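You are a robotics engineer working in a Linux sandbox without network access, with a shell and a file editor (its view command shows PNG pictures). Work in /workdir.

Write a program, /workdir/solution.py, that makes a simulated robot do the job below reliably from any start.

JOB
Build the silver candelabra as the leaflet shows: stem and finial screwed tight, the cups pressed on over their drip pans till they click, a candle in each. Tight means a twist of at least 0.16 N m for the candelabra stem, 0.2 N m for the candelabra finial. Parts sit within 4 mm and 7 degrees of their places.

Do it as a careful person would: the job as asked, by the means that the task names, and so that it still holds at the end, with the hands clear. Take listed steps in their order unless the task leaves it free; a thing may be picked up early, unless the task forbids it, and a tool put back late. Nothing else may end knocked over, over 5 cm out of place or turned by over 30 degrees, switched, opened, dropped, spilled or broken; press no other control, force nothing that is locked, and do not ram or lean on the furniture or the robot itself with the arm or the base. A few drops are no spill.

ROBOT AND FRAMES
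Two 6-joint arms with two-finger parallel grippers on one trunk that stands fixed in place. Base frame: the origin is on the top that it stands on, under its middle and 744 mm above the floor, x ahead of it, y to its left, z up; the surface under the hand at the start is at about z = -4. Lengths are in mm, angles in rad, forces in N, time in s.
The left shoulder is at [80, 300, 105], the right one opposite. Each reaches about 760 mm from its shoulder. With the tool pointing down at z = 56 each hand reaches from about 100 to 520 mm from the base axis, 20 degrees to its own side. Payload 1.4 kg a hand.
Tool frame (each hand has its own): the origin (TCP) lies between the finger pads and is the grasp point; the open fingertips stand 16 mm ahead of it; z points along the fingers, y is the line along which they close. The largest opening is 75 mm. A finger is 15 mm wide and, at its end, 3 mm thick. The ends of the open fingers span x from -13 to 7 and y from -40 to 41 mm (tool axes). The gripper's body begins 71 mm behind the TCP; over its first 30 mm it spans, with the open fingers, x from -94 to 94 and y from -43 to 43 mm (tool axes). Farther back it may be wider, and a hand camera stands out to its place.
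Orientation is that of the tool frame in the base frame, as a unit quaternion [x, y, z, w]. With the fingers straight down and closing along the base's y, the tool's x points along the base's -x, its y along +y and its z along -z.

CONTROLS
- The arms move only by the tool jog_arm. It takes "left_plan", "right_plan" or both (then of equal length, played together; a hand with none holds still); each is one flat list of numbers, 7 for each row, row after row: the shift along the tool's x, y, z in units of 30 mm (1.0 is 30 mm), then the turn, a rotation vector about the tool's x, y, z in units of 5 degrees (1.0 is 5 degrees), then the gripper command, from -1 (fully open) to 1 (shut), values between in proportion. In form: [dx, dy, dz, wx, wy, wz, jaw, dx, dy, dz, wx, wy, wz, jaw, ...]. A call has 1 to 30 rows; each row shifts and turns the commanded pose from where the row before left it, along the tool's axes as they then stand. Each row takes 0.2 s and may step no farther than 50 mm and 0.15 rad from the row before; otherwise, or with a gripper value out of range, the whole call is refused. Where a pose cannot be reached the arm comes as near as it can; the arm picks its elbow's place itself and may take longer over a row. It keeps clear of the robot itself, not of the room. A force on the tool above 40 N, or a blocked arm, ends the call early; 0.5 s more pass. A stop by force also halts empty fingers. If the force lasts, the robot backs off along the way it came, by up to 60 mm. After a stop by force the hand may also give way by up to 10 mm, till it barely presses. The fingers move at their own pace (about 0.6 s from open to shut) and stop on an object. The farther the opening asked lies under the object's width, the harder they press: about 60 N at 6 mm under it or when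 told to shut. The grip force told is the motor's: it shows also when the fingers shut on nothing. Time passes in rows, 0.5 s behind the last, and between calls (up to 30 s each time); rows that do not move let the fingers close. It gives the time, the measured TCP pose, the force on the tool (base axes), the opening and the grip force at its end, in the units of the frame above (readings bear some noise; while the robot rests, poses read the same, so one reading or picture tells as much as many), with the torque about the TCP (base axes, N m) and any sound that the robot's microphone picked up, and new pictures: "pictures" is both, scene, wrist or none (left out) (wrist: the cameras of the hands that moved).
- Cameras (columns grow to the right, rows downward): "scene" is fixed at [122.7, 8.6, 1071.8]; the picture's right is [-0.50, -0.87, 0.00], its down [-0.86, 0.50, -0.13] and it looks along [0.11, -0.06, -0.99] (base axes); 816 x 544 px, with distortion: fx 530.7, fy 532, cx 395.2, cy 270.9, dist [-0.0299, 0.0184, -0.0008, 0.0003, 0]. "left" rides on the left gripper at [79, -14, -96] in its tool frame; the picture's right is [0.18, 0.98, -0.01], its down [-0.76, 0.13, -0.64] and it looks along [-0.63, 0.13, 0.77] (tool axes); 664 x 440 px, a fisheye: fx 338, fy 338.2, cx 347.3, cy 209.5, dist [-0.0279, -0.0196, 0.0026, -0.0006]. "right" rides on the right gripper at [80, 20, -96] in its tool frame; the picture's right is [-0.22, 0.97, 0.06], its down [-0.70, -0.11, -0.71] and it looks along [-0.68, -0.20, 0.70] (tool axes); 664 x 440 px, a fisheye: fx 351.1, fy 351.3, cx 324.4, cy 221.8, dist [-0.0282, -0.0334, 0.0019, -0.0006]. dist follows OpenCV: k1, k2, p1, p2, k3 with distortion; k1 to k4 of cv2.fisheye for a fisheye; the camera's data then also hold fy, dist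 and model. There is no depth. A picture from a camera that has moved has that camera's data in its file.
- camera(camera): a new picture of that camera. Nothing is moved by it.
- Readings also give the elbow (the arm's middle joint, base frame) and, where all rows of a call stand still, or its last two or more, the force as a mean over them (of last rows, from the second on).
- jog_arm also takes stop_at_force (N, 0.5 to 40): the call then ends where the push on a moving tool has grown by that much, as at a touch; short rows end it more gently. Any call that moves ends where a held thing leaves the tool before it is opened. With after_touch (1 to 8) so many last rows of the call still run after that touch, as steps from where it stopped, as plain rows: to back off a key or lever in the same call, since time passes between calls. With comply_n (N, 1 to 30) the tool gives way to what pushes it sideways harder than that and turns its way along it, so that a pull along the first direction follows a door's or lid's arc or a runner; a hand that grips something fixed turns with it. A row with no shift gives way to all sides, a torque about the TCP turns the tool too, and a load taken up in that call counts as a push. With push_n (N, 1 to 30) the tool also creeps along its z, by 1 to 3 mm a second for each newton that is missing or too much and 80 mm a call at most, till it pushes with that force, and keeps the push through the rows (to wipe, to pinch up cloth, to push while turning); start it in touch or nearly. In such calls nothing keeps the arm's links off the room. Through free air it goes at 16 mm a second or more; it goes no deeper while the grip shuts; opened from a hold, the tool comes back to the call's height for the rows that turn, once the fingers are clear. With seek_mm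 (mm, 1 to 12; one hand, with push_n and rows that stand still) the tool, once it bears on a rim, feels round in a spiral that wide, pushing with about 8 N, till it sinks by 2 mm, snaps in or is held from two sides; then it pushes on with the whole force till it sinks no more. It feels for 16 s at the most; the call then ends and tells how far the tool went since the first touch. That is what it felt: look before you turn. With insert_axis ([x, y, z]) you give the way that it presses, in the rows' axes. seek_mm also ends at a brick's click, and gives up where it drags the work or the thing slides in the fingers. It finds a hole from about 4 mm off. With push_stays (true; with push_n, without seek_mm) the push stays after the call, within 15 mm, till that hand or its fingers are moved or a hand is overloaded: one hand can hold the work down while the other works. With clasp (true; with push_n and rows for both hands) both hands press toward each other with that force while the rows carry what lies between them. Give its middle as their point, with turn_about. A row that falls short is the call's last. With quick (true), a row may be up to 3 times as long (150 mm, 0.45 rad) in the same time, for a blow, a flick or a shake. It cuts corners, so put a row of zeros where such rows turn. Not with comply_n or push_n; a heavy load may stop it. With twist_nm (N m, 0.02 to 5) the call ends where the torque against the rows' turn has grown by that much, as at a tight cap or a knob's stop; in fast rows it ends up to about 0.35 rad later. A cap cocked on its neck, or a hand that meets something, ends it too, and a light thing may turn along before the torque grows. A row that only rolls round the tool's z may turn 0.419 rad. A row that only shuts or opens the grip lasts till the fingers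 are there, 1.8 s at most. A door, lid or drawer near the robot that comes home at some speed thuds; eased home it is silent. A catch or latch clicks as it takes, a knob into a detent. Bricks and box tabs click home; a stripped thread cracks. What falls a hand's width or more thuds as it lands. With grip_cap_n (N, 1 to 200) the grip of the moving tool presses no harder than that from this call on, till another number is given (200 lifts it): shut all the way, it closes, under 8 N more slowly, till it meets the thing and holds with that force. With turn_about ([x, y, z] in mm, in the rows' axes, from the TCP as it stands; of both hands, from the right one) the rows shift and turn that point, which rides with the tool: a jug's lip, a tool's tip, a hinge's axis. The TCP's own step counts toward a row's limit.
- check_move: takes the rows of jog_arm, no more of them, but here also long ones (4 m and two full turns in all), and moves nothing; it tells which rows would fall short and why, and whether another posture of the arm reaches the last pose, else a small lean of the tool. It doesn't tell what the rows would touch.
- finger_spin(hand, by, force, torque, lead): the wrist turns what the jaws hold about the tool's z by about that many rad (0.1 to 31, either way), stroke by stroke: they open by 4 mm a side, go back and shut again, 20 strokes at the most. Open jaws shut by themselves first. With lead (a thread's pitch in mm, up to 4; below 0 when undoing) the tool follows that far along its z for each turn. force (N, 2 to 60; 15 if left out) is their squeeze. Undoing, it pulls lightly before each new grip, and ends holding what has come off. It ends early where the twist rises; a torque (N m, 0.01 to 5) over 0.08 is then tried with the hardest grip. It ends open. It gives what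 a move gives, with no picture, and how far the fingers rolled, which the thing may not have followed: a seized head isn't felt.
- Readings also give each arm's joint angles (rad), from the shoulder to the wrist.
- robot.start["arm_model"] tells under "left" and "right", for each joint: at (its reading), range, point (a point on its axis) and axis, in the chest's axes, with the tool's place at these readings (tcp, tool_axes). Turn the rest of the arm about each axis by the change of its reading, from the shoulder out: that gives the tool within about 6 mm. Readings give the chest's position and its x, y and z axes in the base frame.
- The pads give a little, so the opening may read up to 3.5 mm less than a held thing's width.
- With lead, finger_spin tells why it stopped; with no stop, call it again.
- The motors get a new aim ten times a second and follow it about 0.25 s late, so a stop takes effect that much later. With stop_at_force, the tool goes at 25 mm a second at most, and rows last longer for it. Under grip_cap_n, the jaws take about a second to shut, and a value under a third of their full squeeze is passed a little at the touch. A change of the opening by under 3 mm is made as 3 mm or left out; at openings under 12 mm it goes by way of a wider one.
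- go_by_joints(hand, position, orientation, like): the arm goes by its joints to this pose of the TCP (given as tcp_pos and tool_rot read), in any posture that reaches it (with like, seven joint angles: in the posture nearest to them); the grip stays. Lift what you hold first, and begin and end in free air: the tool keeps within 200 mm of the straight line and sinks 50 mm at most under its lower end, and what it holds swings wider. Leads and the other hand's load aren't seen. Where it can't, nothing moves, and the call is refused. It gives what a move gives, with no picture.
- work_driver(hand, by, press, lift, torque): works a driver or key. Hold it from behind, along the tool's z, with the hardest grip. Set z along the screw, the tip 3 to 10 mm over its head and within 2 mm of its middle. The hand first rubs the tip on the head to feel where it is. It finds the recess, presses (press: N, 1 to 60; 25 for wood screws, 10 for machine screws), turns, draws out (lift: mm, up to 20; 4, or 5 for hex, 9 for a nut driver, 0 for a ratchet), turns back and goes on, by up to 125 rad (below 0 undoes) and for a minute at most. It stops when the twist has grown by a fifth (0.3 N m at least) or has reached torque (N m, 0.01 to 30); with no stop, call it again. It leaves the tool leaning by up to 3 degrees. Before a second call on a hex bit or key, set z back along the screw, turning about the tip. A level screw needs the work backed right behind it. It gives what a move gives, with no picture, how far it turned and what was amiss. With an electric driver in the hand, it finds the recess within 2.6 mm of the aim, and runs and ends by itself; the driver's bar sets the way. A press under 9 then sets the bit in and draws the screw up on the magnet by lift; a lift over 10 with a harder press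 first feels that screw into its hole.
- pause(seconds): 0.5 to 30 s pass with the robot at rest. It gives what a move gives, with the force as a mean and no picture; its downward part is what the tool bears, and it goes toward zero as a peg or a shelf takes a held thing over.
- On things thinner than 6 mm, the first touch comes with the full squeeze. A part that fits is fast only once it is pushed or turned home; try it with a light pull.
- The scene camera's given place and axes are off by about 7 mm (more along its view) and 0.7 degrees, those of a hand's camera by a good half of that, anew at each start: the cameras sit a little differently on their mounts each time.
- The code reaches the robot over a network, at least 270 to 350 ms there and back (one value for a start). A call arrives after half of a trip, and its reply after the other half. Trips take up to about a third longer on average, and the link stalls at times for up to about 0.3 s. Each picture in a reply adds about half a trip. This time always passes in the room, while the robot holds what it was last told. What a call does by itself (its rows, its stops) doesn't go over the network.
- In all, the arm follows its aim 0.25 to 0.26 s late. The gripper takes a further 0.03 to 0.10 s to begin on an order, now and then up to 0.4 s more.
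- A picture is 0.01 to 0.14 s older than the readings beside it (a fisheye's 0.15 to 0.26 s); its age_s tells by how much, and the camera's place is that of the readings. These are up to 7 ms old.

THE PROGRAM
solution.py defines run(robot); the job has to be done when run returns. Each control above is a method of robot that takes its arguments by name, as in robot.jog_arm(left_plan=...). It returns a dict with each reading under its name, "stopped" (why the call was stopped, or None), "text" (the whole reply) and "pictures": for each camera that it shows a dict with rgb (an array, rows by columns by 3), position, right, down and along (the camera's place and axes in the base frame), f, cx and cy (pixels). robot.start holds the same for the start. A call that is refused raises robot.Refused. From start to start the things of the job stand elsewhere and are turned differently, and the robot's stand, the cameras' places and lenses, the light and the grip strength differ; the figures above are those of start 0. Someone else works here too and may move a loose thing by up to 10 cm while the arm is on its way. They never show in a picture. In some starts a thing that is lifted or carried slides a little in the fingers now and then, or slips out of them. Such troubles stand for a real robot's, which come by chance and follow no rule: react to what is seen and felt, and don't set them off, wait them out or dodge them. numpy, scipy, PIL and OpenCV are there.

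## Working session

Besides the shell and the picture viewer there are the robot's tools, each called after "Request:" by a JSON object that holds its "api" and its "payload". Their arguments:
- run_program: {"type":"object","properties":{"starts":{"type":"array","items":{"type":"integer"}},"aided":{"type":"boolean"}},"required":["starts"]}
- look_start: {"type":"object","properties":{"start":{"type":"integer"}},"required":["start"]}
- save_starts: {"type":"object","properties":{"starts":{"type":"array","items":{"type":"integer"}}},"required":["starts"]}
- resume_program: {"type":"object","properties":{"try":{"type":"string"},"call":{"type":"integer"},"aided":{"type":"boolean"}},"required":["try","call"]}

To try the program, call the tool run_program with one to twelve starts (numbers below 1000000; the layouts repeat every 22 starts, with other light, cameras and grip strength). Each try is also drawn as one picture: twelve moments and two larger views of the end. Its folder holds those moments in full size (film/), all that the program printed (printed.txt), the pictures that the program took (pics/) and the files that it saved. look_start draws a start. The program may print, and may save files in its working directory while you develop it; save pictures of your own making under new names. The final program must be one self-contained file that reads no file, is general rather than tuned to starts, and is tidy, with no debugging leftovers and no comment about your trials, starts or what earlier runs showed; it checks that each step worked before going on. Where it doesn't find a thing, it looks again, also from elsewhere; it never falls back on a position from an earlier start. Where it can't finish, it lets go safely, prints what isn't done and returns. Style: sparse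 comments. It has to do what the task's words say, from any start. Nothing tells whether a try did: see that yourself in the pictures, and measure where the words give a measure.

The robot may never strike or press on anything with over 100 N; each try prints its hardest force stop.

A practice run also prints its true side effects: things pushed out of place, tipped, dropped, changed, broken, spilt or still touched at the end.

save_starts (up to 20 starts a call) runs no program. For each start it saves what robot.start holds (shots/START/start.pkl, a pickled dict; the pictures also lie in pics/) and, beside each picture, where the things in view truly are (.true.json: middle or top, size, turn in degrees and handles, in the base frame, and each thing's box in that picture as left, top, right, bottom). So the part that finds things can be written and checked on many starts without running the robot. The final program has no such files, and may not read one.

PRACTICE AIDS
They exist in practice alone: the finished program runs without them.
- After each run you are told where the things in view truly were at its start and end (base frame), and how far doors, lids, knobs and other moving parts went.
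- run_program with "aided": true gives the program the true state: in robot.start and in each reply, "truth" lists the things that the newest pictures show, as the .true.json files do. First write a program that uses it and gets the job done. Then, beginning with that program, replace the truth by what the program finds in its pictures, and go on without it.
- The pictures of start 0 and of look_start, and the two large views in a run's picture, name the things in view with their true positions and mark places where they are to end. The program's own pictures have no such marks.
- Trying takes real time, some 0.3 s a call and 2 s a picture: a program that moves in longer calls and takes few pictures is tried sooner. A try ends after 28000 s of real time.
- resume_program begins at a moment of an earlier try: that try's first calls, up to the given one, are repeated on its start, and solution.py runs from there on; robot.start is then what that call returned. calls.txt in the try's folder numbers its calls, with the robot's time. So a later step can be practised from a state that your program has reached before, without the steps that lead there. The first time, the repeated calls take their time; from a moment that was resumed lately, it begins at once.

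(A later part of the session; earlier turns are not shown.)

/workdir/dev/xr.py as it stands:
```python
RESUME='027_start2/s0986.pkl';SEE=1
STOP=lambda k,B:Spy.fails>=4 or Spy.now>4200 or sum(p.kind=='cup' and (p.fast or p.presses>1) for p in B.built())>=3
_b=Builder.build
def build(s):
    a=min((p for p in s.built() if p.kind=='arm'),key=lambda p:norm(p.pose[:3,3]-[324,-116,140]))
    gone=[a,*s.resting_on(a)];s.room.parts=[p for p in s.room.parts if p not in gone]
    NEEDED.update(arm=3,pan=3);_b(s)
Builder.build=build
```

```bash
cd /workdir && echo "STOP=lambda k,B:Spy.fails>=7 or Spy.now>4500" > dev/xr.py && sh dev/build.sh xr && cat dev/hook.py && cat src/00_head.py src/40_robot.py
```

```text
import pickle,time,os,sys,traceback,zlib,resource
np.set_printoptions(precision=1,suppress=True,linewidth=200)
def overlay(v,bodies,n=330,others=()):
    P,T,w=visible_edges(v,bodies,[*others,*v.clutter]);A=np.vstack([apply(p,s.sparse) for s,p in bodies]);P0=(A.min(0)+A.max(0))/2
    z=unit(P0-v.eye);x=unit(np.cross(v.pose[:3,1],z));y=np.cross(z,x);Dd=norm(P0-v.eye)
    pr=lambda Q:np.c_[Q@x,Q@y]*(Dd/(Q@z))[:,None]
    half=np.abs(pr(A-v.eye)).max()*1.15
    g=np.linspace(-half,half,n);uv=v.project(P0+g[None,:,None]*x+g[:,None,None]*y).astype(np.float32)
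    im=cv2.remap(np.ascontiguousarray(v.rgb[...,::-1]),uv[...,0],uv[...,1],cv2.INTER_CUBIC)
    for a,b in zip((pr(P-v.eye)/half+1)/2*(n-1),w): cv2.circle(im,tuple(np.round(a*8).astype(int).tolist()),5,(0,0,255) if b==1 else (0,200,0),-1,cv2.LINE_AA,3)
    return im
class Spy:
    n=0;t0=time.time();truth=[];now=0;busy=0;fails=0
    def __init__(s,robot): s.r=robot;s.start=dict(robot.start);s.Refused=robot.Refused
    def __getattr__(s,name):
        def f(**k):
            t=time.time()
            try: r=getattr(s.r,name)(**k)
            except s.Refused as e: note('!! refused',name,str(e)[:140]);raise
            Spy.n+=1;Spy.busy+=time.time()-t;Spy.now=r.get('time',Spy.now)
            if r.get('pictures'): Spy.truth=r.get('truth') or []
            ex={a:b for a,b in r.items() if not a.startswith(('left_','right_','chest')) and a not in('text','time','pictures','truth','taken','arm_model') and 'joints allow' not in a and b}
            if ex: note('!!',str(ex)[:160])
            return r
        return f
def note(*a):
    with open('log.txt','a') as f: __import__('builtins').print('%d t%.0f'%(Spy.n,Spy.now),*a,file=f)
def print(*a): Spy.fails+=1;__import__('builtins').print(*a) if not isinstance(a[0],Exception) else 0;note('## PRINT',*a,*([f.name for f in traceback.extract_tb(a[0].__traceback__) if len(f.name)>1] if isinstance(a[0],Exception) else []))
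NAME={'foot':'foot','stem':'a stem','hub':'hub','finial':'finial','arm':'a arm','pan':'drip pan','cup':' cup','candle':'red candle'}
def say(kind,near):
    T=[t for t in Spy.truth if NAME[kind] in t['name']]
    if T: t=min(T,key=lambda t:norm(t['centre']-near));note('   T',t['name'],t['centre'],'yaw',t['yaw'],'tilt',t['tilt'],'d',t['centre']-near)
def state(a,tag=''): note(a.name[0],tag,a.pose()[:3,3],'lag',(a.aim-a.reading)/DEG,'F',a.force,(a.torque*100).round().astype(int),'o',a.opening)
_fit=fit
def fit(views,group,pose,free,others=(),*a,**k):
    T,s=_fit(views,group,pose,free,others,*a,**k);by=sys._getframe(1).f_code.co_name
    if by not in('merit','fit_trays','evidence','attempt'):
        g=[(group,np.eye(4))] if isinstance(group,Shape) else group;nm=[n for n in SHAPES if SHAPES[n] is g[-1][0]][0] if isinstance(group,Shape) else 'host%d'%len(g)
        c=a[0] if a else apply(g[-1][1],g[-1][0].centre);note('  ',by,''.join(v.arm.name[0] for v in views),nm,'%.2f'%s,apply(T,c)-apply(pose,c),rotvec(T[:3,:3]@pose[:3,:3].T)/DEG)
        for v in views: cv2.imwrite('f%04d_%s_%s.jpg'%(v.n,by,nm),overlay(v,[(sh,T@o) for sh,o in g],others=others))
    return T,s
def wrapm(cls,name,before=None,after=None):
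    f=getattr(cls,name)
    def g(*a,**k):
        if before: before(*a,**k)
        r=f(*a,**k)
        if after: after(r,*a,**k)
        return r
    setattr(cls,name,g)
def _looked(v,self,arm):
    v.n=Spy.n
    pickle.dump(dict(pic=dict(arm.reply['pictures'][arm.name],rgb=cv2.imencode('.png',v.rgb[...,::-1])[1]),tool=arm.pose(),mount=arm.mount,opening=arm.opening,hold=arm.hold,held=arm.part and arm.part.kind,arm=arm.name,q=arm.joints(),offset=arm.offset,q2=arm.other.joints(),o2=arm.other.opening,truth=Spy.truth,parts=[(p.kind,p.pose,p.placed) for p in self.room.parts]),open('v%04d.pkl'%Spy.n,'wb'))
wrapm(Eyes,'look',after=_looked)
_fh=Hands.find_hold
def find_hold(s,arm,views,*a):
    h=arm.hold;_fh(s,arm,views,*a);p=arm.part;o=[b.body for b in s.built()];d=difference(h,arm.hold,apply(inv(h),8*UP))
    note('   hold',''.join(v.arm.name[0] for v in views),p.kind,'%.2f'%evidence(views,*p.body,o),d[:3],d[3:]/DEG)
    for v in views: cv2.imwrite('f%04d_hold_%s.jpg'%(v.n,p.kind),overlay(v,[p.body],others=o))
Hands.find_hold=find_hold
def save(B,pending=None):
    class P(pickle.Pickler):
        def persistent_id(s,o):
            if isinstance(o,Spy): return 'robot',
            if isinstance(o,type) and globals().get(o.__name__) is o: return 'class',o.__name__
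            if isinstance(o,Shape): return next((('shape',n) for n in SHAPES if SHAPES[n] is o),('mat',(o.box[1]-2).tolist()))
            if isinstance(o,dict) and 'pictures' in o: return 'reply',{k:v for k,v in o.items() if k!='pictures'}
            if isinstance(o,np.ndarray) and o.nbytes>2e5:
                n='a%08x.npz'%zlib.crc32(o.tobytes())
                if not os.path.exists(n): np.savez_compressed(n,o)
                return 'array',n
    P(open('s%04d.pkl'%Spy.n,'wb')).dump((B,pending))
def restore(robot,path):
    class U(pickle.Unpickler):
        def persistent_load(s,p):
            k=p[0]
            return robot if k=='robot' else globals()[p[1]] if k=='class' else SHAPES[p[1]] if k=='shape' else p[1] if k=='reply' else np.load(os.path.dirname(path)+'/'+p[1])['arr_0'] if k=='array' else Shape(slab(2*p[1][0],-p[1][1],p[1][1],0,6))
    B,pending=U(open(path,'rb')).load();B.grudges={k:np.zeros((2,len(g.cost))) for k,g in GRASPS.items()}
    return B,pending
_send=Arm.send
def send(self,aims,rest=2,**o):
    try: _send(self,aims,rest,**o)
    finally:
        with open('sends.pkl','ab') as f: pickle.dump(dict(n=Spy.n,t=Spy.now,h=self.name,aim=self.aim,read=self.reading,q=self.joints(),F=self.force,M=self.torque,o=self.opening,jaw=self.jaw,g=self.reply[self.name+'_grasp_force'],rows=len(aims),rest=rest,held=self.part and self.part.kind,by=sys._getframe(2).f_code.co_name),f)
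Arm.send=send
_settle=Arm.settle
def settle(self):
    a=self.reading;_settle(self);d=(self.reading-a)/DEG
    if np.abs(d).max()>2.5: note('settle moved',d,'lag',(self.aim-self.reading)/DEG)
Arm.settle=settle
def report(self,arm,seat,t):
    if arm.part is None or seat is None: state(arm,t)
    else: p=arm.pose()@arm.hold;note('  ',t,seat.miss(p),'tilt',rotvec(seat.pose[:3,:3].T@p[:3,:3])/DEG,'F',arm.force,*(['o',arm.opening] if 'press' in t else []))
    if 'press' in t and SEE:
        v=self.look(arm);cv2.imwrite('f%04d_press.jpg'%v.n,overlay(v,[(SHAPES['cup'],seat.pose),(SHAPES['pan'],seat.pose)]))
        note('   S',*['%s%s %d'%(x['name'][-4:],np.array(x['centre']),x['tilt']) for x in Spy.truth if 'hub' in x['name'] or norm(x['centre']-seat.mouth)<60])
Fitter.report=report
def _carry(s,part,picks,place,costs):
    t=picks+costs[...,None];a,k,j=np.unravel_index(t.argmin(),t.shape);G=GRASPS[part.kind];seat=isinstance(place,Seat)
    note('# carry',part.kind,part.centre.round(),'lr'[a],k,'%.1f %.1f'%(picks[a,k,j],costs[a,k]),'seat' if seat else 'table',(place.pose if seat else place)[:3,3].round(),'lean %.0f'%(180-tilt(G.poses[k,0])/DEG))
wrapm(Builder,'carry',_carry)
wrapm(Builder,'next_kind',save)
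wrapm(Hands,'pick',after=lambda r,s,arm,part,g:(note('   picked',arm.width),say(part.kind,part.centre)))
wrapm(Fitter,'insert',lambda s,*a:(save(s,('insert',*a)),note('   insert')))
wrapm(Fitter,'gauge',after=lambda r,s,arm,*a:say(arm.part.kind,arm.part.centre))
wrapm(Fitter,'check_seat',lambda s,part,seat,v:say(part.kind,apply(seat.pose,part.shape.centre)),lambda r,s,part,seat,v:note('# seated',part.kind,seat.miss(part.pose),'%.1f'%(tilt(inv(seat.pose)@part.pose)/DEG),part.fast))
wrapm(Fitter,'drag',lambda s,p:note('# drag',p))
wrapm(Hands,'work_loose',lambda s,a:note('# work loose'))
wrapm(Builder,'look_into',after=lambda r,s,seat,v:note('   look_into',seat.kind,seat.mouth,s.room.parts[-1].kind,s.room.parts[-1].centre,s.room.parts[-1].merit))
wrapm(Builder,'recover',lambda s,t:note('# recover'))
wrapm(Eyes,'examine',lambda s,p:note('# examine',p.kind,p.centre,'%.2f'%p.merit))
wrapm(Eyes,'peek',after=lambda r,s,p,*a:note('   peek',p,[v.n for v in r]))
wrapm(Chart,'search',after=lambda r,s,*a:note('   search',*['%s%s%.1f'%(p.kind[:3],p.centre[:2].round().astype(int),p.merit) for p in r[0] if len(r[0])<6],'|',*['%s%s%.1f'%(p.kind[:3],p.centre[:2].round().astype(int),p.merit) for p in r[1]][:5]))
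wrapm(Eyes,'explore',after=lambda r,s:note('# explored',{k:v for k,v in s.missing().items() if v},'table %.1f'%s.room.table))
RESUME=STOP=SEE=None
_run=run
def run(robot):
    robot=Spy(robot)
    if STOP: wrapm(Builder,'next_kind',after=lambda r,s:STOP(r,s) and (_ for _ in ()).throw(SystemExit))
    if RESUME:
        B,pending=restore(robot,'/workdir/runs/'+RESUME);Spy.n=int(RESUME[-8:-4]);Builder.explore=lambda s:None;Builder.__init__=lambda s,r:s.__dict__.update(B.__dict__);_nk=Builder.next_kind
        def nk(s): Builder.next_kind=_nk;getattr(s,pending[0])(*pending[1:]);return s.next_kind()
        if pending: Builder.next_kind=nk
    try: _run(robot)
    except SystemExit: pass
    except Exception: note('## CRASH',traceback.format_exc()[-900:])
    note('# end real %.0f busy %.0f cpu %.0f mem %d'%(time.time()-Spy.t0,Spy.busy,time.process_time(),resource.getrusage(0).ru_maxrss/1000))
"""Builds the candelabra: stem, hub, finial, arms, drip pans, cups, candles."""
import contextlib
import copy
import functools
import itertools

import cv2
import numpy as np
from scipy import ndimage
from scipy.optimize import lsq_linear
from scipy.spatial import ConvexHull
from scipy.spatial.transform import Rotation

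DEG = np.pi / 180
UP = np.array([0.0, 0.0, 1.0])
SIDE = {"left": -1.0, "right": 1.0}


class Failed(Exception):
    """A step did not work out."""


class Lost(Failed):
    """A part is not where it was thought to be."""

    def __init__(self, part, where):
        super().__init__(f"the {part.kind} is gone")
        self.part, self.where = part, where


class Stuck(Exception):
    """The job cannot be finished."""


# ---------------------------------------------------------------- geometry

def first(option):
    return option[0]


def unit(v):
    v = np.asarray(v, float)
    return v / (np.linalg.norm(v, axis=-1, keepdims=True) + 1e-12)


def norm(v):
    return np.linalg.norm(v, axis=-1)


def rotation(v):
    return Rotation.from_rotvec(v).as_matrix()


def rotvec(R):
    return Rotation.from_matrix(R).as_rotvec()


def about(axis, angle):
    """Rotation matrices about the x, y or z axis (0, 1, 2)."""
    angle = np.asarray(angle, float)
    i, j = (axis + 1) % 3, (axis + 2) % 3
    R = np.zeros(angle.shape + (3, 3))
    R[..., axis, axis] = 1
    R[..., i, i] = R[..., j, j] = np.cos(angle)
    R[..., j, i] = np.sin(angle)
    R[..., i, j] = -R[..., j, i]
    return R


def frame(R=np.eye(3), p=(0, 0, 0)):
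    R, p = np.asarray(R, float), np.asarray(p, float)
    T = np.zeros(np.broadcast_shapes(R.shape[:-2], p.shape[:-1]) + (4, 4))
    T[..., :3, :3], T[..., :3, 3], T[..., 3, 3] = R, p, 1
    return T


def inv(T):
    R = np.swapaxes(T[..., :3, :3], -1, -2)
    return frame(R, -(R @ T[..., :3, 3:])[..., 0])


def apply(T, P):
    P = np.asarray(P, float)
    if P.ndim == 1:
        return T[..., :3, :3] @ P + T[..., :3, 3]
    return P @ np.swapaxes(T[..., :3, :3], -1, -2) + T[..., None, :3, 3]


def shifted(T, v):
    return frame(p=v) @ T


def turned(T, R, centre):
    return frame(R, centre - R @ centre) @ T


def between(a, b):
    """The smallest rotation that takes direction a to direction b."""
    c = np.cross(a, b)
    return rotation(unit(c) * np.arctan2(norm(c), np.dot(a, b)))


def tilt(T):
    return np.arccos(np.clip(T[..., 2, 2], -1, 1))


def heading(v):
    return np.arctan2(v[..., 1], v[..., 0])


def wrap(a, period=2 * np.pi):
    return (a + period / 2) % period - period / 2


# ---------------------------------------------------------------- moving a soft arm

STIFFNESS = np.array([80, 80, 80, 10, 10, 10]) * 1000.0
FRICTION = np.array([0.33, 1.0, 0.9, 0.75, 0.7, 0.55]) * DEG
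SLACK = np.array([0.16, 0.05, 0.05, 0.09, 0.15, 0.23]) * DEG
FLEX = np.array([0, 0.06, 0, 0.5, 0.3, 0]) * DEG / 1000
SCATTER = np.array([0.08, 0.25, 0.25, 0.2, 0.2, 0.15]) * DEG
SUBSETS = np.array(list(itertools.product((0, 1), repeat=6)))
HAND_WEIGHT, HAND_CENTRE = 10.8, (-31, 0, -112)


class Arm(Chain):
    """Paths are given in true joint angles; the aim is set ahead of them by friction and load."""

    def __init__(self, name, robot):
        super().__init__(name)
        self.robot, self.other, self.cast = robot, None, np.zeros(3, np.float32)
        self.part, self.hold, self.width, self.next_postures, self.sounds = None, None, 0.0, [], ""
        self.read(robot.start)
        self.aim, self.drive, self.bias, self.aim_known = self.reading.copy(), np.zeros(6), np.zeros((2, 6)), True
        self.offset, self.flex, self.jaw, self.grip_cap = np.zeros(6), FLEX, 75.0, 200
        self.correction = np.zeros(3)
        self.mount = inv(self.forward(self.reading)) @ View(robot.start["pictures"][name]).pose

    def read(self, reply):
        self.reply = reply
        self.reading = np.delete(reply[self.name + "_joint angles"], 2)
        self.opening = reply[self.name + "_opening"]
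        self.force = np.array(reply.get(self.name + "_mean force", reply[self.name + "_ft_force"]))
        self.torque = np.array(reply[self.name + "_ft_torque"])
        self.sounds += str(reply.get("heard") or "")

    def correct(self, error):
        """Takes the hand to be that much off where the joints put it, while it stays about here."""
        self.root, self.correction = shifted(self.root, error), self.correction + error

    def check_hold(self):
        if self.part is not None and self.opening < max(0.4 * self.width, self.width - 17):
            part, self.part = self.part, None
            raise Lost(part, self.pose()[:3, 3])

    def load(self, q):
        if self.part is None:
            return np.zeros(6)
        return -self.part.weight * self.jacobian(q, apply(self.hold, self.part.balance))[:, 2]

    def bend(self, q):
        return self.flex * (self.load(q) - HAND_WEIGHT * self.jacobian(q, HAND_CENTRE)[:, 2])

    def joints(self):
        wound = np.clip((self.aim - self.reading) / (0.5 * DEG), -1, 1)
        return self.reading + self.offset + self.bend(self.reading) - SLACK * wound

    def pose(self):
        return self.forward(self.joints())

    def aim_for(self, q, drive, force=(0, 0, 0), point=(0, 0, 0)):
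        lead = self.jacobian(q, point)[:, :3] @ force * (1 / STIFFNESS + FLEX) - self.load(q) / STIFFNESS
        lead += drive * FRICTION + ((1 - drive) * self.bias[0] + (1 + drive) * self.bias[1]) / 2
        return q - self.offset - self.bend(q) + lead + SLACK * np.clip(lead / (0.5 * DEG), -1, 1)

    def send(self, aims, rest=2, **options):
        """Plays the aims, one row each unless the step is too long for that."""
        path = [self.aim]
        for aim in np.clip(np.reshape(aims, (-1, 6)), LOW - 0.01, HIGH + 0.01):
            if not np.abs(self.inverse(self.forward(aim)) - aim).max() < 1e-3:
                raise Failed("the pose is out of reach")
            step = inv(self.forward(path[-1])) @ self.forward(aim)
            count = int(max(norm(step[:3, 3]) / 46, norm(rotvec(step[:3, :3])) / 0.138)) + 1
            path += list(np.linspace(path[-1], aim, count + 1)[1:])
        path = np.array(path + path[-1:] * rest)
        T = self.forward(path)
        steps = inv(T[:-1]) @ T[1:]
        rows = columns(steps[:, :3, 3] / 30, rotvec(steps[:, :3, :3]) / (5 * DEG), [1 - self.jaw / 37.5]).round(9)
        for start in range(0, len(rows), 30):
            last = min(start + 30, len(rows))
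            plan = {self.name + "_plan": rows[start:last].ravel().tolist()}
            self.read(self.robot.jog_arm(**plan, **(options if last == len(rows) else {})))
            self.aim = path[last]
            trouble = self.reply["stopped"] or next((v for k, v in self.reply.items() if "out of reach" in k), None)
            if trouble:
                self.aim, self.drive, self.aim_known = self.reading.copy(), np.zeros(6), False
            self.check_hold()
            if trouble:
                raise Failed(f"the {self.name} arm stopped: {trouble}")

    def follow(self, path, push=0.0, point=(0, 0, 0), rest=2, way=-UP, **options):
        if play(np.asarray(path) - self.offset).min() < -0.1:
            raise Failed("the path is out of reach")
        aims = []
        for before, q, force in zip([self.joints(), *path], path, np.broadcast_to(push, len(path))):
            self.drive = np.clip(self.drive + (q - before) / (0.1 * DEG), -1, 1)
            aims.append(self.aim_for(q, self.drive, force * way, point))
        self.send(aims, rest, **options)

    def towards(self, poses, point=(0, 0, 0)):
        """Joint path through the poses; where a joint is at its end, the tool leans about its point instead."""
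        path, scale = [self.joints()], np.array([1, 1, 1, 25, 25, 25])
        low, high = np.maximum(LOW + self.offset + 0.02, [-9, -9, 0.3, -9, -9, -9]), HIGH + self.offset - 0.02
        for goal, q in zip(poses, self.inverse(np.array(poses))):
            if not np.all((low < q) & (q < high)):
                q = path[-1]
                for _ in range(4):
                    error = difference(self.forward(q), goal, point) * scale
                    rates = np.vstack([(self.jacobian(q, point) * scale).T, 5 * np.eye(6)])
                    q = q + lsq_linear(rates, np.r_[error, 0 * q], (low - q, high - q)).x
            path.append(q)
        return path[1:]

    def line(self, goal, pace=12.0, start=None, point=(0, 0, 0)):
        """Joint path along a straight line, in rows of about that many mm."""
        start = self.pose() if start is None else start
        shift, turn = norm(difference(start, goal).reshape(2, 3))
        return self.towards(straight(start, goal, int(max(shift, 200 * turn) / pace) + 1), point)

    def rows_through(self, corners):
        """A joint path through the corners, cut into rows that slow down at both ends."""
        if not np.isfinite(corners).all():
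            raise Failed("the path is out of reach")
        Q = np.vstack([corners[:1]] + [np.linspace(a, b, 30)[1:] for a, b in zip(corners, corners[1:])])
        T = self.forward(Q)
        steps = inv(T[:-1]) @ T[1:]
        length = np.max([norm(steps[:, :3, 3]) / 40, norm(rotvec(steps[:, :3, :3])) / 0.125,
                         np.abs(np.diff(Q, axis=0)).max(1) / 0.16], axis=0)
        s = np.r_[0, np.cumsum(length + 1e-9)]
        pace = np.r_[0.5, np.ones(int(s[-1])), 0.6, 0.25]
        at = np.cumsum(pace) / pace.sum() * s[-1]
        return list(np.stack([np.interp(at, s, q) for q in Q.T], 1))

    def learn(self, wanted, stuck=False):
        """After a move through free air, adapts the lead of each joint in the direction it went."""
        change = 0.6 * (wanted - self.joints()) + 0.3 * DEG * self.drive * stuck
        self.bias = np.clip(self.bias + change * [self.drive < -0.9, self.drive > 0.9], -1.5 * DEG, 1.5 * DEG)

    def trim(self, goal, point=(0, 0, 0), tolerance=(1, 1, 2, 2, 2, 2.5), tries=5):
        """Brings a point of the tool within so many mm and degrees, moving as few joints as will do."""
        scale = np.array(tolerance) * [1, 1, 1, DEG, DEG, DEG]
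        goal = self.forward(self.towards([goal], point)[0])
        for _ in range(tries):
            q, error = self.joints(), difference(self.pose(), goal, point) / scale
            parts = self.jacobian(q, point) / scale * SUBSETS[..., None]
            steps = np.linalg.solve(parts @ parts.swapaxes(1, 2) + 30 * np.eye(6), (parts @ error)[..., None])
            misses = norm((steps * parts).sum(1) - error) ** 2 + ((SCATTER[:, None] * parts) ** 2).sum((1, 2))
            step = steps[misses.argmin(), :, 0]
            if norm(error) < 1 or not step.any():
                return
            self.drive, before = np.where(step == 0, 0.4 * self.drive, np.sign(step)), self.reading
            self.send([self.aim_for(q + step, self.drive)], rest=2)
            self.learn(q + step, np.abs(self.reading - before) < 0.03 * DEG)

    def relax(self):
        self.drive = np.zeros(6)
        self.send([self.aim_for(self.joints(), self.drive)], 1)

    def grip(self, opening, force=None, rest=1):
        self.jaw = float(np.clip(opening, 0, 75))
        options = {} if force in (None, self.grip_cap) else {"grip_cap_n": force}
        self.grip_cap = force or self.grip_cap
        self.send([], rest, **options)

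    def settle(self):
        """Rows are relative and their sum drifts; this tells the arm its aim outright."""
        T = inv(self.root) @ self.forward(self.aim)
        try:
            self.read(self.robot.go_by_joints(
                hand=self.name, position=T[:3, 3].tolist(), like=np.insert(self.aim, 2, 0).tolist(),
                orientation=Rotation.from_matrix(T[:3, :3]).as_quat().tolist()))
            self.aim_known = True
        except self.robot.Refused:
            self.send([], 2)
```

```bash
cd /workdir && cat src/70_hands.py
```

```text
# ---------------------------------------------------------------- looking round

LOOKOUTS = ((-0.1, 1.75, 1.44, 2.1, -1.88), (0.12, 1.27, 1.35, 1.05, 1.95),
            (-0.3, 1.66, 1.43, 1.44, 0.15), (0.1, 1.35, 1.43, 1.25, -0.7))
SWEEP = {"left": np.linspace(1.2, -0.8, 12), "right": np.linspace(1.2, -1.5, 16)}


class Eyes:
    def __init__(self, robot):
        self.arms = [Arm(name, robot) for name in SIDE]
        self.arms[0].other, self.arms[1].other = self.arms[::-1]
        self.room, self.ground, self.doubt = Room(self.arms), None, None

    def look(self, arm):
        arm.send([], 1, pictures="wrist")
        view = View(arm.reply["pictures"][arm.name])
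        view.arm, view.pose = arm, arm.pose() @ arm.mount
        view.joints, view.openings = [arm.joints(), arm.other.joints()], [arm.opening, arm.other.opening]
        view.clutter = robot_in(view)
        return view

    def move(self, arm, q):
        arm.correct(-arm.correction)
        for tried in range(3):
            if not arm.aim_known:
                arm.settle()
            try:
                path = arm.rows_through(self.room.route(arm, q, tried))
                arm.bias *= np.exp(-2 * norm(q - arm.joints()))
                arm.follow(path, rest=0)
                arm.settle()
                return arm.learn(q)
            except Lost:
                raise
            except Failed:
                if tried == 2:
                    raise

    def reach(self, arm, tool):
        arm.correct(-arm.correction)
        self.move(arm, arm.inverse(tool))

    def park(self, arm):
        arm.next_postures = arm.other.next_postures = []
        if np.abs(arm.joints() - PARKED).max() > 0.1:
            self.move(arm, PARKED)
        if arm.part is None and arm.jaw != 14:
            arm.grip(14, 200)

    def sweep(self):
        views = []
        for arm in self.arms:
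            self.park(arm)
        for arm in self.arms:
            for k, turn in enumerate(SWEEP[arm.name]):
                q = np.r_[turn, LOOKOUTS[k % 4]]
                if self.room.clearance(arm, q[None], arm.opening, now=True)[0] > 1.5:
                    with contextlib.suppress(Failed):
                        self.move(arm, q)
                        views.append(self.look(arm))
            self.park(arm)
        return views

    def peek(self, point, count=2, near=200, steep=0.9):
        """Views of a point from near by, from above and from different sides."""
        views = []

        def rate(eyes):
            way = unit(eyes - point)
            alike = sum(np.maximum(0.6 - norm(way - unit(v.eye - point)), 0) for v in views)
            line = point + (eyes - point)[:, None] * np.linspace(0.12, 0.7, 12)[:, None]
            blocked = (self.room.distance(line, 20, self.room.parts + self.room.fixtures) < 10).any(1)
            return norm(eyes - point) / 150 + 4 * np.maximum(np.abs(steep - way[:, 2]) - 0.1, 0) + 4 * alike + 2 * blocked

        for _ in range(count):
            options = []
            for arm in self.arms:
                if norm(point - arm.base) < 950:
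                    Q, _, cost = self.room.viewpoints(arm, point, rate, near, near + 260, now=False)
                    options += [(c, arm, q) for c, q in zip(cost[:1], Q)]
            if options:
                _, arm, q = min(options, key=first)
                with contextlib.suppress(Failed):
                    self.park(arm.other)
                    self.move(arm, q)
                    views.append(self.ground.register(self.look(arm)))
        return views

    def built(self):
        return [p for p in self.room.parts if p.placed]

    def resting_on(self, host):
        direct = [p for p in self.built() if p.seat and p.seat.host is host]
        return direct + [p for part in direct for p in self.resting_on(part)]

    def missing(self):
        return {kind: count - sum(p.kind == kind for p in self.room.parts) for kind, count in NEEDED.items()}

    def explore(self):
        room, views = self.room, self.sweep()
        self.ground = ground = Ground(self.arms, views, calibrate(self.arms, views))
        spots = table_grid(STEP, 0)[..., :2]
        from_arms, from_trays = (np.min([norm(spots - p[:2]) for p in points], 0) for points in (
            [a.base for a in self.arms], [np.array([300, -150]), *(p.centre for p in ground.trays)]))
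        self.doubt = np.float32(0.4 * grown(ground.covered([], 190), -10) + 0.3 * footprint(ground.mats, -20) + ~grown(ground.top, 20)
                                + np.maximum(from_arms - 620, 0) / 600 + np.maximum(from_trays - 380, 0) / 400)
        room.fixtures, chart = ground.fixtures, Chart(ground, views)
        room.parts, unsure = chart.search(NEEDED, room.fixtures, self.doubt)
        room.set_map(ground.table, ground.heights(room.parts + unsure))
        self.seek(chart, [p.centre for p in unsure if self.missing()[p.kind]], self.doubt, 14)
        room.set_map(ground.table, ground.heights(room.parts))

    def seek(self, chart, hints, doubt, patience):
        """Has a closer look at the likeliest spots till nothing is missing."""
        room, spots = self.room, table_grid(STEP, 0)[..., :2]
        seen, chart.bodies = np.zeros(doubt.shape, bool), [p.body for p in room.parts if p.top > room.table + 60]
        for _ in range(patience):
            if not any(self.missing().values()):
                break
            hints = [h for h in hints if not seen[map_cell(h)] and all(norm(h - p.centre) > 20 for p in room.parts)]
            promise = chart.glints(room.parts + room.fixtures, doubt) + 0.35 * np.exp(-blur(chart.sums[1, ..., 3], 8) / 0.3)
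            spot = hints.pop(0)[:2] if hints else spots.reshape(-1, 2)[np.argmax(promise - 2 * seen)]
            for view in self.peek(np.r_[spot, room.table + 15]):
                chart.add(view)
            away = norm(spots - spot)
            seen |= away < 60
            room.parts += chart.search(self.missing(), room.parts + room.fixtures, np.minimum(doubt, 0.1) + (away > 130), 14)[0]

    def examine(self, part):
        """Has a closer look at a loose part."""
        chart, part.examined = Chart(self.ground, []), True
        chart.views = self.peek(part.centre, 3)
        if chart.views and chart.merit(part, [p for p in self.room.parts + self.room.fixtures if p is not part]) < 0.95:
            raise Lost(part, part.centre)

    def find_again(self, where):
        """Looks for what is missing: round that point, then all over the table."""
        room, chart = self.room, Chart(self.ground, [], [p.body for p in self.room.parts if p.placed])
        for view in self.peek(np.r_[where[:2], room.table + 15], 3, 270):
            chart.add(view)
        doubt = self.doubt + np.maximum(norm(table_grid(STEP, 0)[..., :2] - where[:2]) - 130, 0) / 500
        for patience in (2, 12):
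            found, unsure = chart.search(self.missing(), room.parts + room.fixtures, doubt, 40)
            room.parts += found
            self.seek(chart, [p.centre for p in unsure if self.missing()[p.kind]], doubt, patience)
            if patience == 12 or not any(self.missing().values()):
                return
            doubt = self.doubt
            for view in self.sweep():
                chart.add(self.ground.register(view))


# ---------------------------------------------------------------- handling parts

SLIPS = np.array([(0, 15, 0), (0, 32, 0), (0, 52, 0), (18, 0, 0), (0, 0, 18), (13, 0, 13), (13, 0, -13)])


class Hands(Eyes):
    def neighbours(self, *parts):
        return [p.body for p in self.room.parts + self.room.fixtures if p not in parts and gaps(parts[0], p).min() < 120]

    def deepest(self, tool, opening):
        """A thin part is safe in the fingers only if they go on till they touch what it lies on."""
        finger = FINGER_POINTS + [0, opening / 2, 0]
        tools = tool @ frame(p=np.arange(0, 4, 0.5)[:, None] * UP)
        gap = self.room.distance(apply(tools, np.vstack([finger, finger * [1, -1, 1]])), 10, self.room.parts + self.room.fixtures)
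        return tool @ frame(p=(1.5 + 0.5 * np.cumprod(gap.min(1) > 0.2).sum()) * UP)

    def take_hold(self, arm, part, grasp):
        grasps = GRASPS[part.kind]
        self.park(arm.other)
        arm.jaw = grasps.opening[grasp[0]]
        self.reach(arm, part.pose @ grasps.poses[grasp] @ BACK)
        view = self.look(arm)
        pose, score = fit([view], *part.body, freedom([3.5, 3.5, 1.2], [1.5, 1.5, 4]), self.neighbours(part))
        if score < 0.8 * PLAIN[part.kind]:
            raise Lost(part, part.centre)
        arm.correct(part.centre - apply(pose, part.shape.centre))
        part.pose = shifted(pose, arm.correction)
        tool = part.pose @ grasps.poses[grasp]
        if part.kind == "arm":
            tool = self.deepest(tool, arm.jaw)
        arm.follow(arm.line(tool @ frame(p=-22 * UP), 8) + arm.line(tool, 6, tool @ frame(p=-22 * UP)), rest=1)
        arm.trim(tool, (0, 0, 10), (2, 2, 1.5, 3, 3, 3), 2)
        arm.grip(0, grasps.force, rest=3)
        if not 0.85 * grasps.width[grasp[0]] - 2 < arm.opening < grasps.width[grasp[0]] + 5:
            self.let_go(arm, grasps.opening[grasp[0]])
            raise Lost(part, part.centre)
        arm.part, arm.hold, arm.width = part, inv(arm.pose()) @ part.pose, arm.opening
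        arm.hold[1, 3] -= apply(arm.hold, grasps.poses[grasp][:3, 3])[1]

    def pick(self, arm, part, grasp):
        self.take_hold(arm, part, grasp)
        tool, lift = arm.pose(), lift_for(part)
        lifted = shifted(tool, lift * UP)
        arm.follow(arm.line(lifted, 7) + (arm.line(tool @ BACK, 12, lifted) if lift < 20 else []))
        if arm.pose()[2, 3] < lifted[2, 3] - 22 and not self.work_loose(arm):
            self.let_go(arm)
            raise Failed(f"the {part.kind} sticks")
        self.find_hold(arm, [self.look(arm)], 2)

    def rock(self, arm, pose, tip, step, angle, push):
        """Pushes the held part down from that pose by a step, while it circles about its tip."""
        t, point = np.linspace(0, 1, 13 if angle else 5)[1:, None], apply(arm.hold, tip)
        circle = np.c_[np.cos(3 * np.pi * t), np.sin(3 * np.pi * t), 0 * t] * np.minimum(1, 7.5 * t * (1 - t))
        poses = pose @ frame(rotation(circle * angle * DEG), tip - step * t * UP) @ frame(p=-tip)
        arm.follow(arm.towards(poses @ inv(arm.hold), point), np.interp(t[:, 0], [0, 0.5], np.resize(push, 2)), point, 1)

    def hold_down(self, arm, tray, near):
        """Presses the fingertips on the tray close to that point."""
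        room, count, tip = self.room, 1500, 16 * UP
        spots = apply(tray.pose, room.rng.uniform([-145, -100, 8], [145, 100, 8], (count, 3)))
        Q = room.rng.uniform([0, 0.2, 1.5, 0.9, 1.1, -1.8], [0, 0.2, 1.5, 2, 2.05, 1.8], (count, 6))
        Q[:, 0] = arm.side * heading(near - arm.base)
        tools = frame(arm.forward(Q)[:, :3, :3], spots + 20 * UP) @ frame(p=-tip)
        Q = arm.inverse(tools)
        cost = norm(spots - near) / 60 + strain(Q) + 8 * (1 + tools[:, 2, 2])
        best = [k for k in np.argsort(cost)[:400] if cost[k] < 99 and room.clearance(arm, Q[k, None], arm.opening, now=True)[0] > 3]
        if not best:
            raise Failed("no hand can hold the tray")
        self.move(arm, Q[best[0]])
        path = arm.line(shifted(tools[best[0]], -24 * UP), 4)
        arm.follow(path + path[-1:] * 8, np.r_[np.zeros(len(path)), np.linspace(3, 26, 8)], tip)

    def work_loose(self, arm):
        """Rocks and pulls a part that sticks, while the other hand holds its tray down. Tells if it came."""
        part, helper, free = arm.part, arm.other, False
        with contextlib.suppress(Failed):
            self.rock(arm, part.pose, 0 * UP, 0, 0, 0)
            for tray in [t for t in self.ground.trays if gaps(part, t).min() < 5]:
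                self.hold_down(helper, tray, part.centre)
            for pull in range(3, 28, 3):
                if not free:
                    self.rock(arm, part.pose, 0 * UP, -1, 4, (3 - pull, -pull))
                    free = (arm.pose() @ arm.hold - part.pose)[2, 3] > 15 + pull / 2
                    self.report(arm, None, f"pull {pull}")
        arm.settle()
        arm.follow(arm.line(shifted(arm.pose(), 15 * free * UP), 5))
        helper.settle()
        helper.follow(helper.line(shifted(helper.pose(), 30 * UP), 6))
        self.park(helper)
        return free

    def find_hold(self, arm, views, doubt=1.0):
        """Sees how the part sits between the fingers; if it may have slid, tries more widely."""
        part, tool = arm.part, arm.pose()

        def attempt(hold, doubt, handicap):
            free = doubt * freedom([1.2, 0.6, 1.2], np.array([1.2, 2, 1.2]), tool[:3, :3])
            if len(views) > 1:
                free = np.c_[free, np.r_[2.5 * unit(tool[:3, 3] - views[0].eye), 0, 0, 0]]
            pose, score = fit(views, part.shape, tool @ hold, free, [p.body for p in self.built()], apply(inv(hold), 8 * UP))
            return score / (handicap + (norm(difference(tool @ arm.hold, pose)[3:]) / 1.3) ** 2), inv(tool) @ pose

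        score, hold = attempt(arm.hold, min(doubt, 0.7) if part.kind == "pan" else doubt, 1)
        turns = SLIPS if part.kind == "arm" else SLIPS[:3]
        for size in (DEG, DEG / 2) if score < 0.32 else ():
            score, hold = max((score, hold), *(attempt(turned(hold, rotation(size * turn), 8 * UP), 3, 1.1)
                                               for turn in [0 * UP, *turns, *-turns]), key=first)
        if score > 0.6 * PLAIN[part.kind]:
            arm.hold = hold
        part.pose = tool @ arm.hold

    def let_go(self, arm, opening=None):
        opening = opening or arm.opening + (10 if arm.opening < 12 else 16)
        arm.part = None
        arm.relax()
        arm.grip(opening)
        arm.follow(arm.line(arm.pose() @ BACK, 9))

    def turn_for(self, arm, pose, lift=30 * UP, extra=lambda tools: 0, roughly=False):
        """Picks, of the part's equal turns, the one in which the arm best brings it to that pose."""
        count = GRASPS[arm.part.kind].poses.shape[1]
        holds = frame(about(2, np.arange(count) * 2 * np.pi / count)) @ inv(arm.hold)
        cost = hold_costs(self.room, arm, arm.part, pose, lift, holds=holds[None], roughly=roughly)[0] + extra(pose @ holds)
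        arm.hold = inv(holds[cost.argmin()])
        return cost.min()

    def put_down(self, arm, pose):
        part, rests = arm.part, resting(arm.part.kind)[0][:, 2, :3]
        topples = (norm(rests - pose[2, :3]) if part.kind == "arm" else abs(np.arccos(rests[:, 2]) - tilt(pose))).min() > 0.4
        part.moves += 1
        self.reach(arm, shifted(pose, 30 * UP) @ inv(arm.hold))
        self.find_hold(arm, [self.look(arm)])
        tool = pose @ inv(arm.hold)
        arm.follow(arm.line(shifted(tool, 7 * UP), 6))
        arm.trim(shifted(tool, 7 * UP), tolerance=(6, 6, 3, 2, 2, 2), tries=2)
        path = arm.line(shifted(arm.pose(), (tool[2, 3] - 2 - arm.pose()[2, 3]) * UP), 2.5)
        arm.follow(path, np.linspace(0, 1 + part.weight, len(path)))
        part.pose = shifted(pose, (arm.pose() - tool)[:3, 3] * [1, 1, 0])
        self.let_go(arm)
        if topples:
            with contextlib.suppress(Failed):
                arm.follow(arm.line(arm.pose() @ BACK, 9))
        else:
            pose, score = fit([self.look(arm)], *part.body, freedom([5, 5, 1], [2, 2, 8]), self.neighbours(part))
            part.pose = shifted(pose, (self.room.table - apply(pose, part.shape.sparse)[:, 2].min()) * UP)
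        if topples or score < PLAIN[part.kind]:
            self.room.parts.remove(part)
            known = len(self.room.parts)
            self.find_again(part.centre)
            for found in self.room.parts[known:]:
                found.moves = part.moves
```

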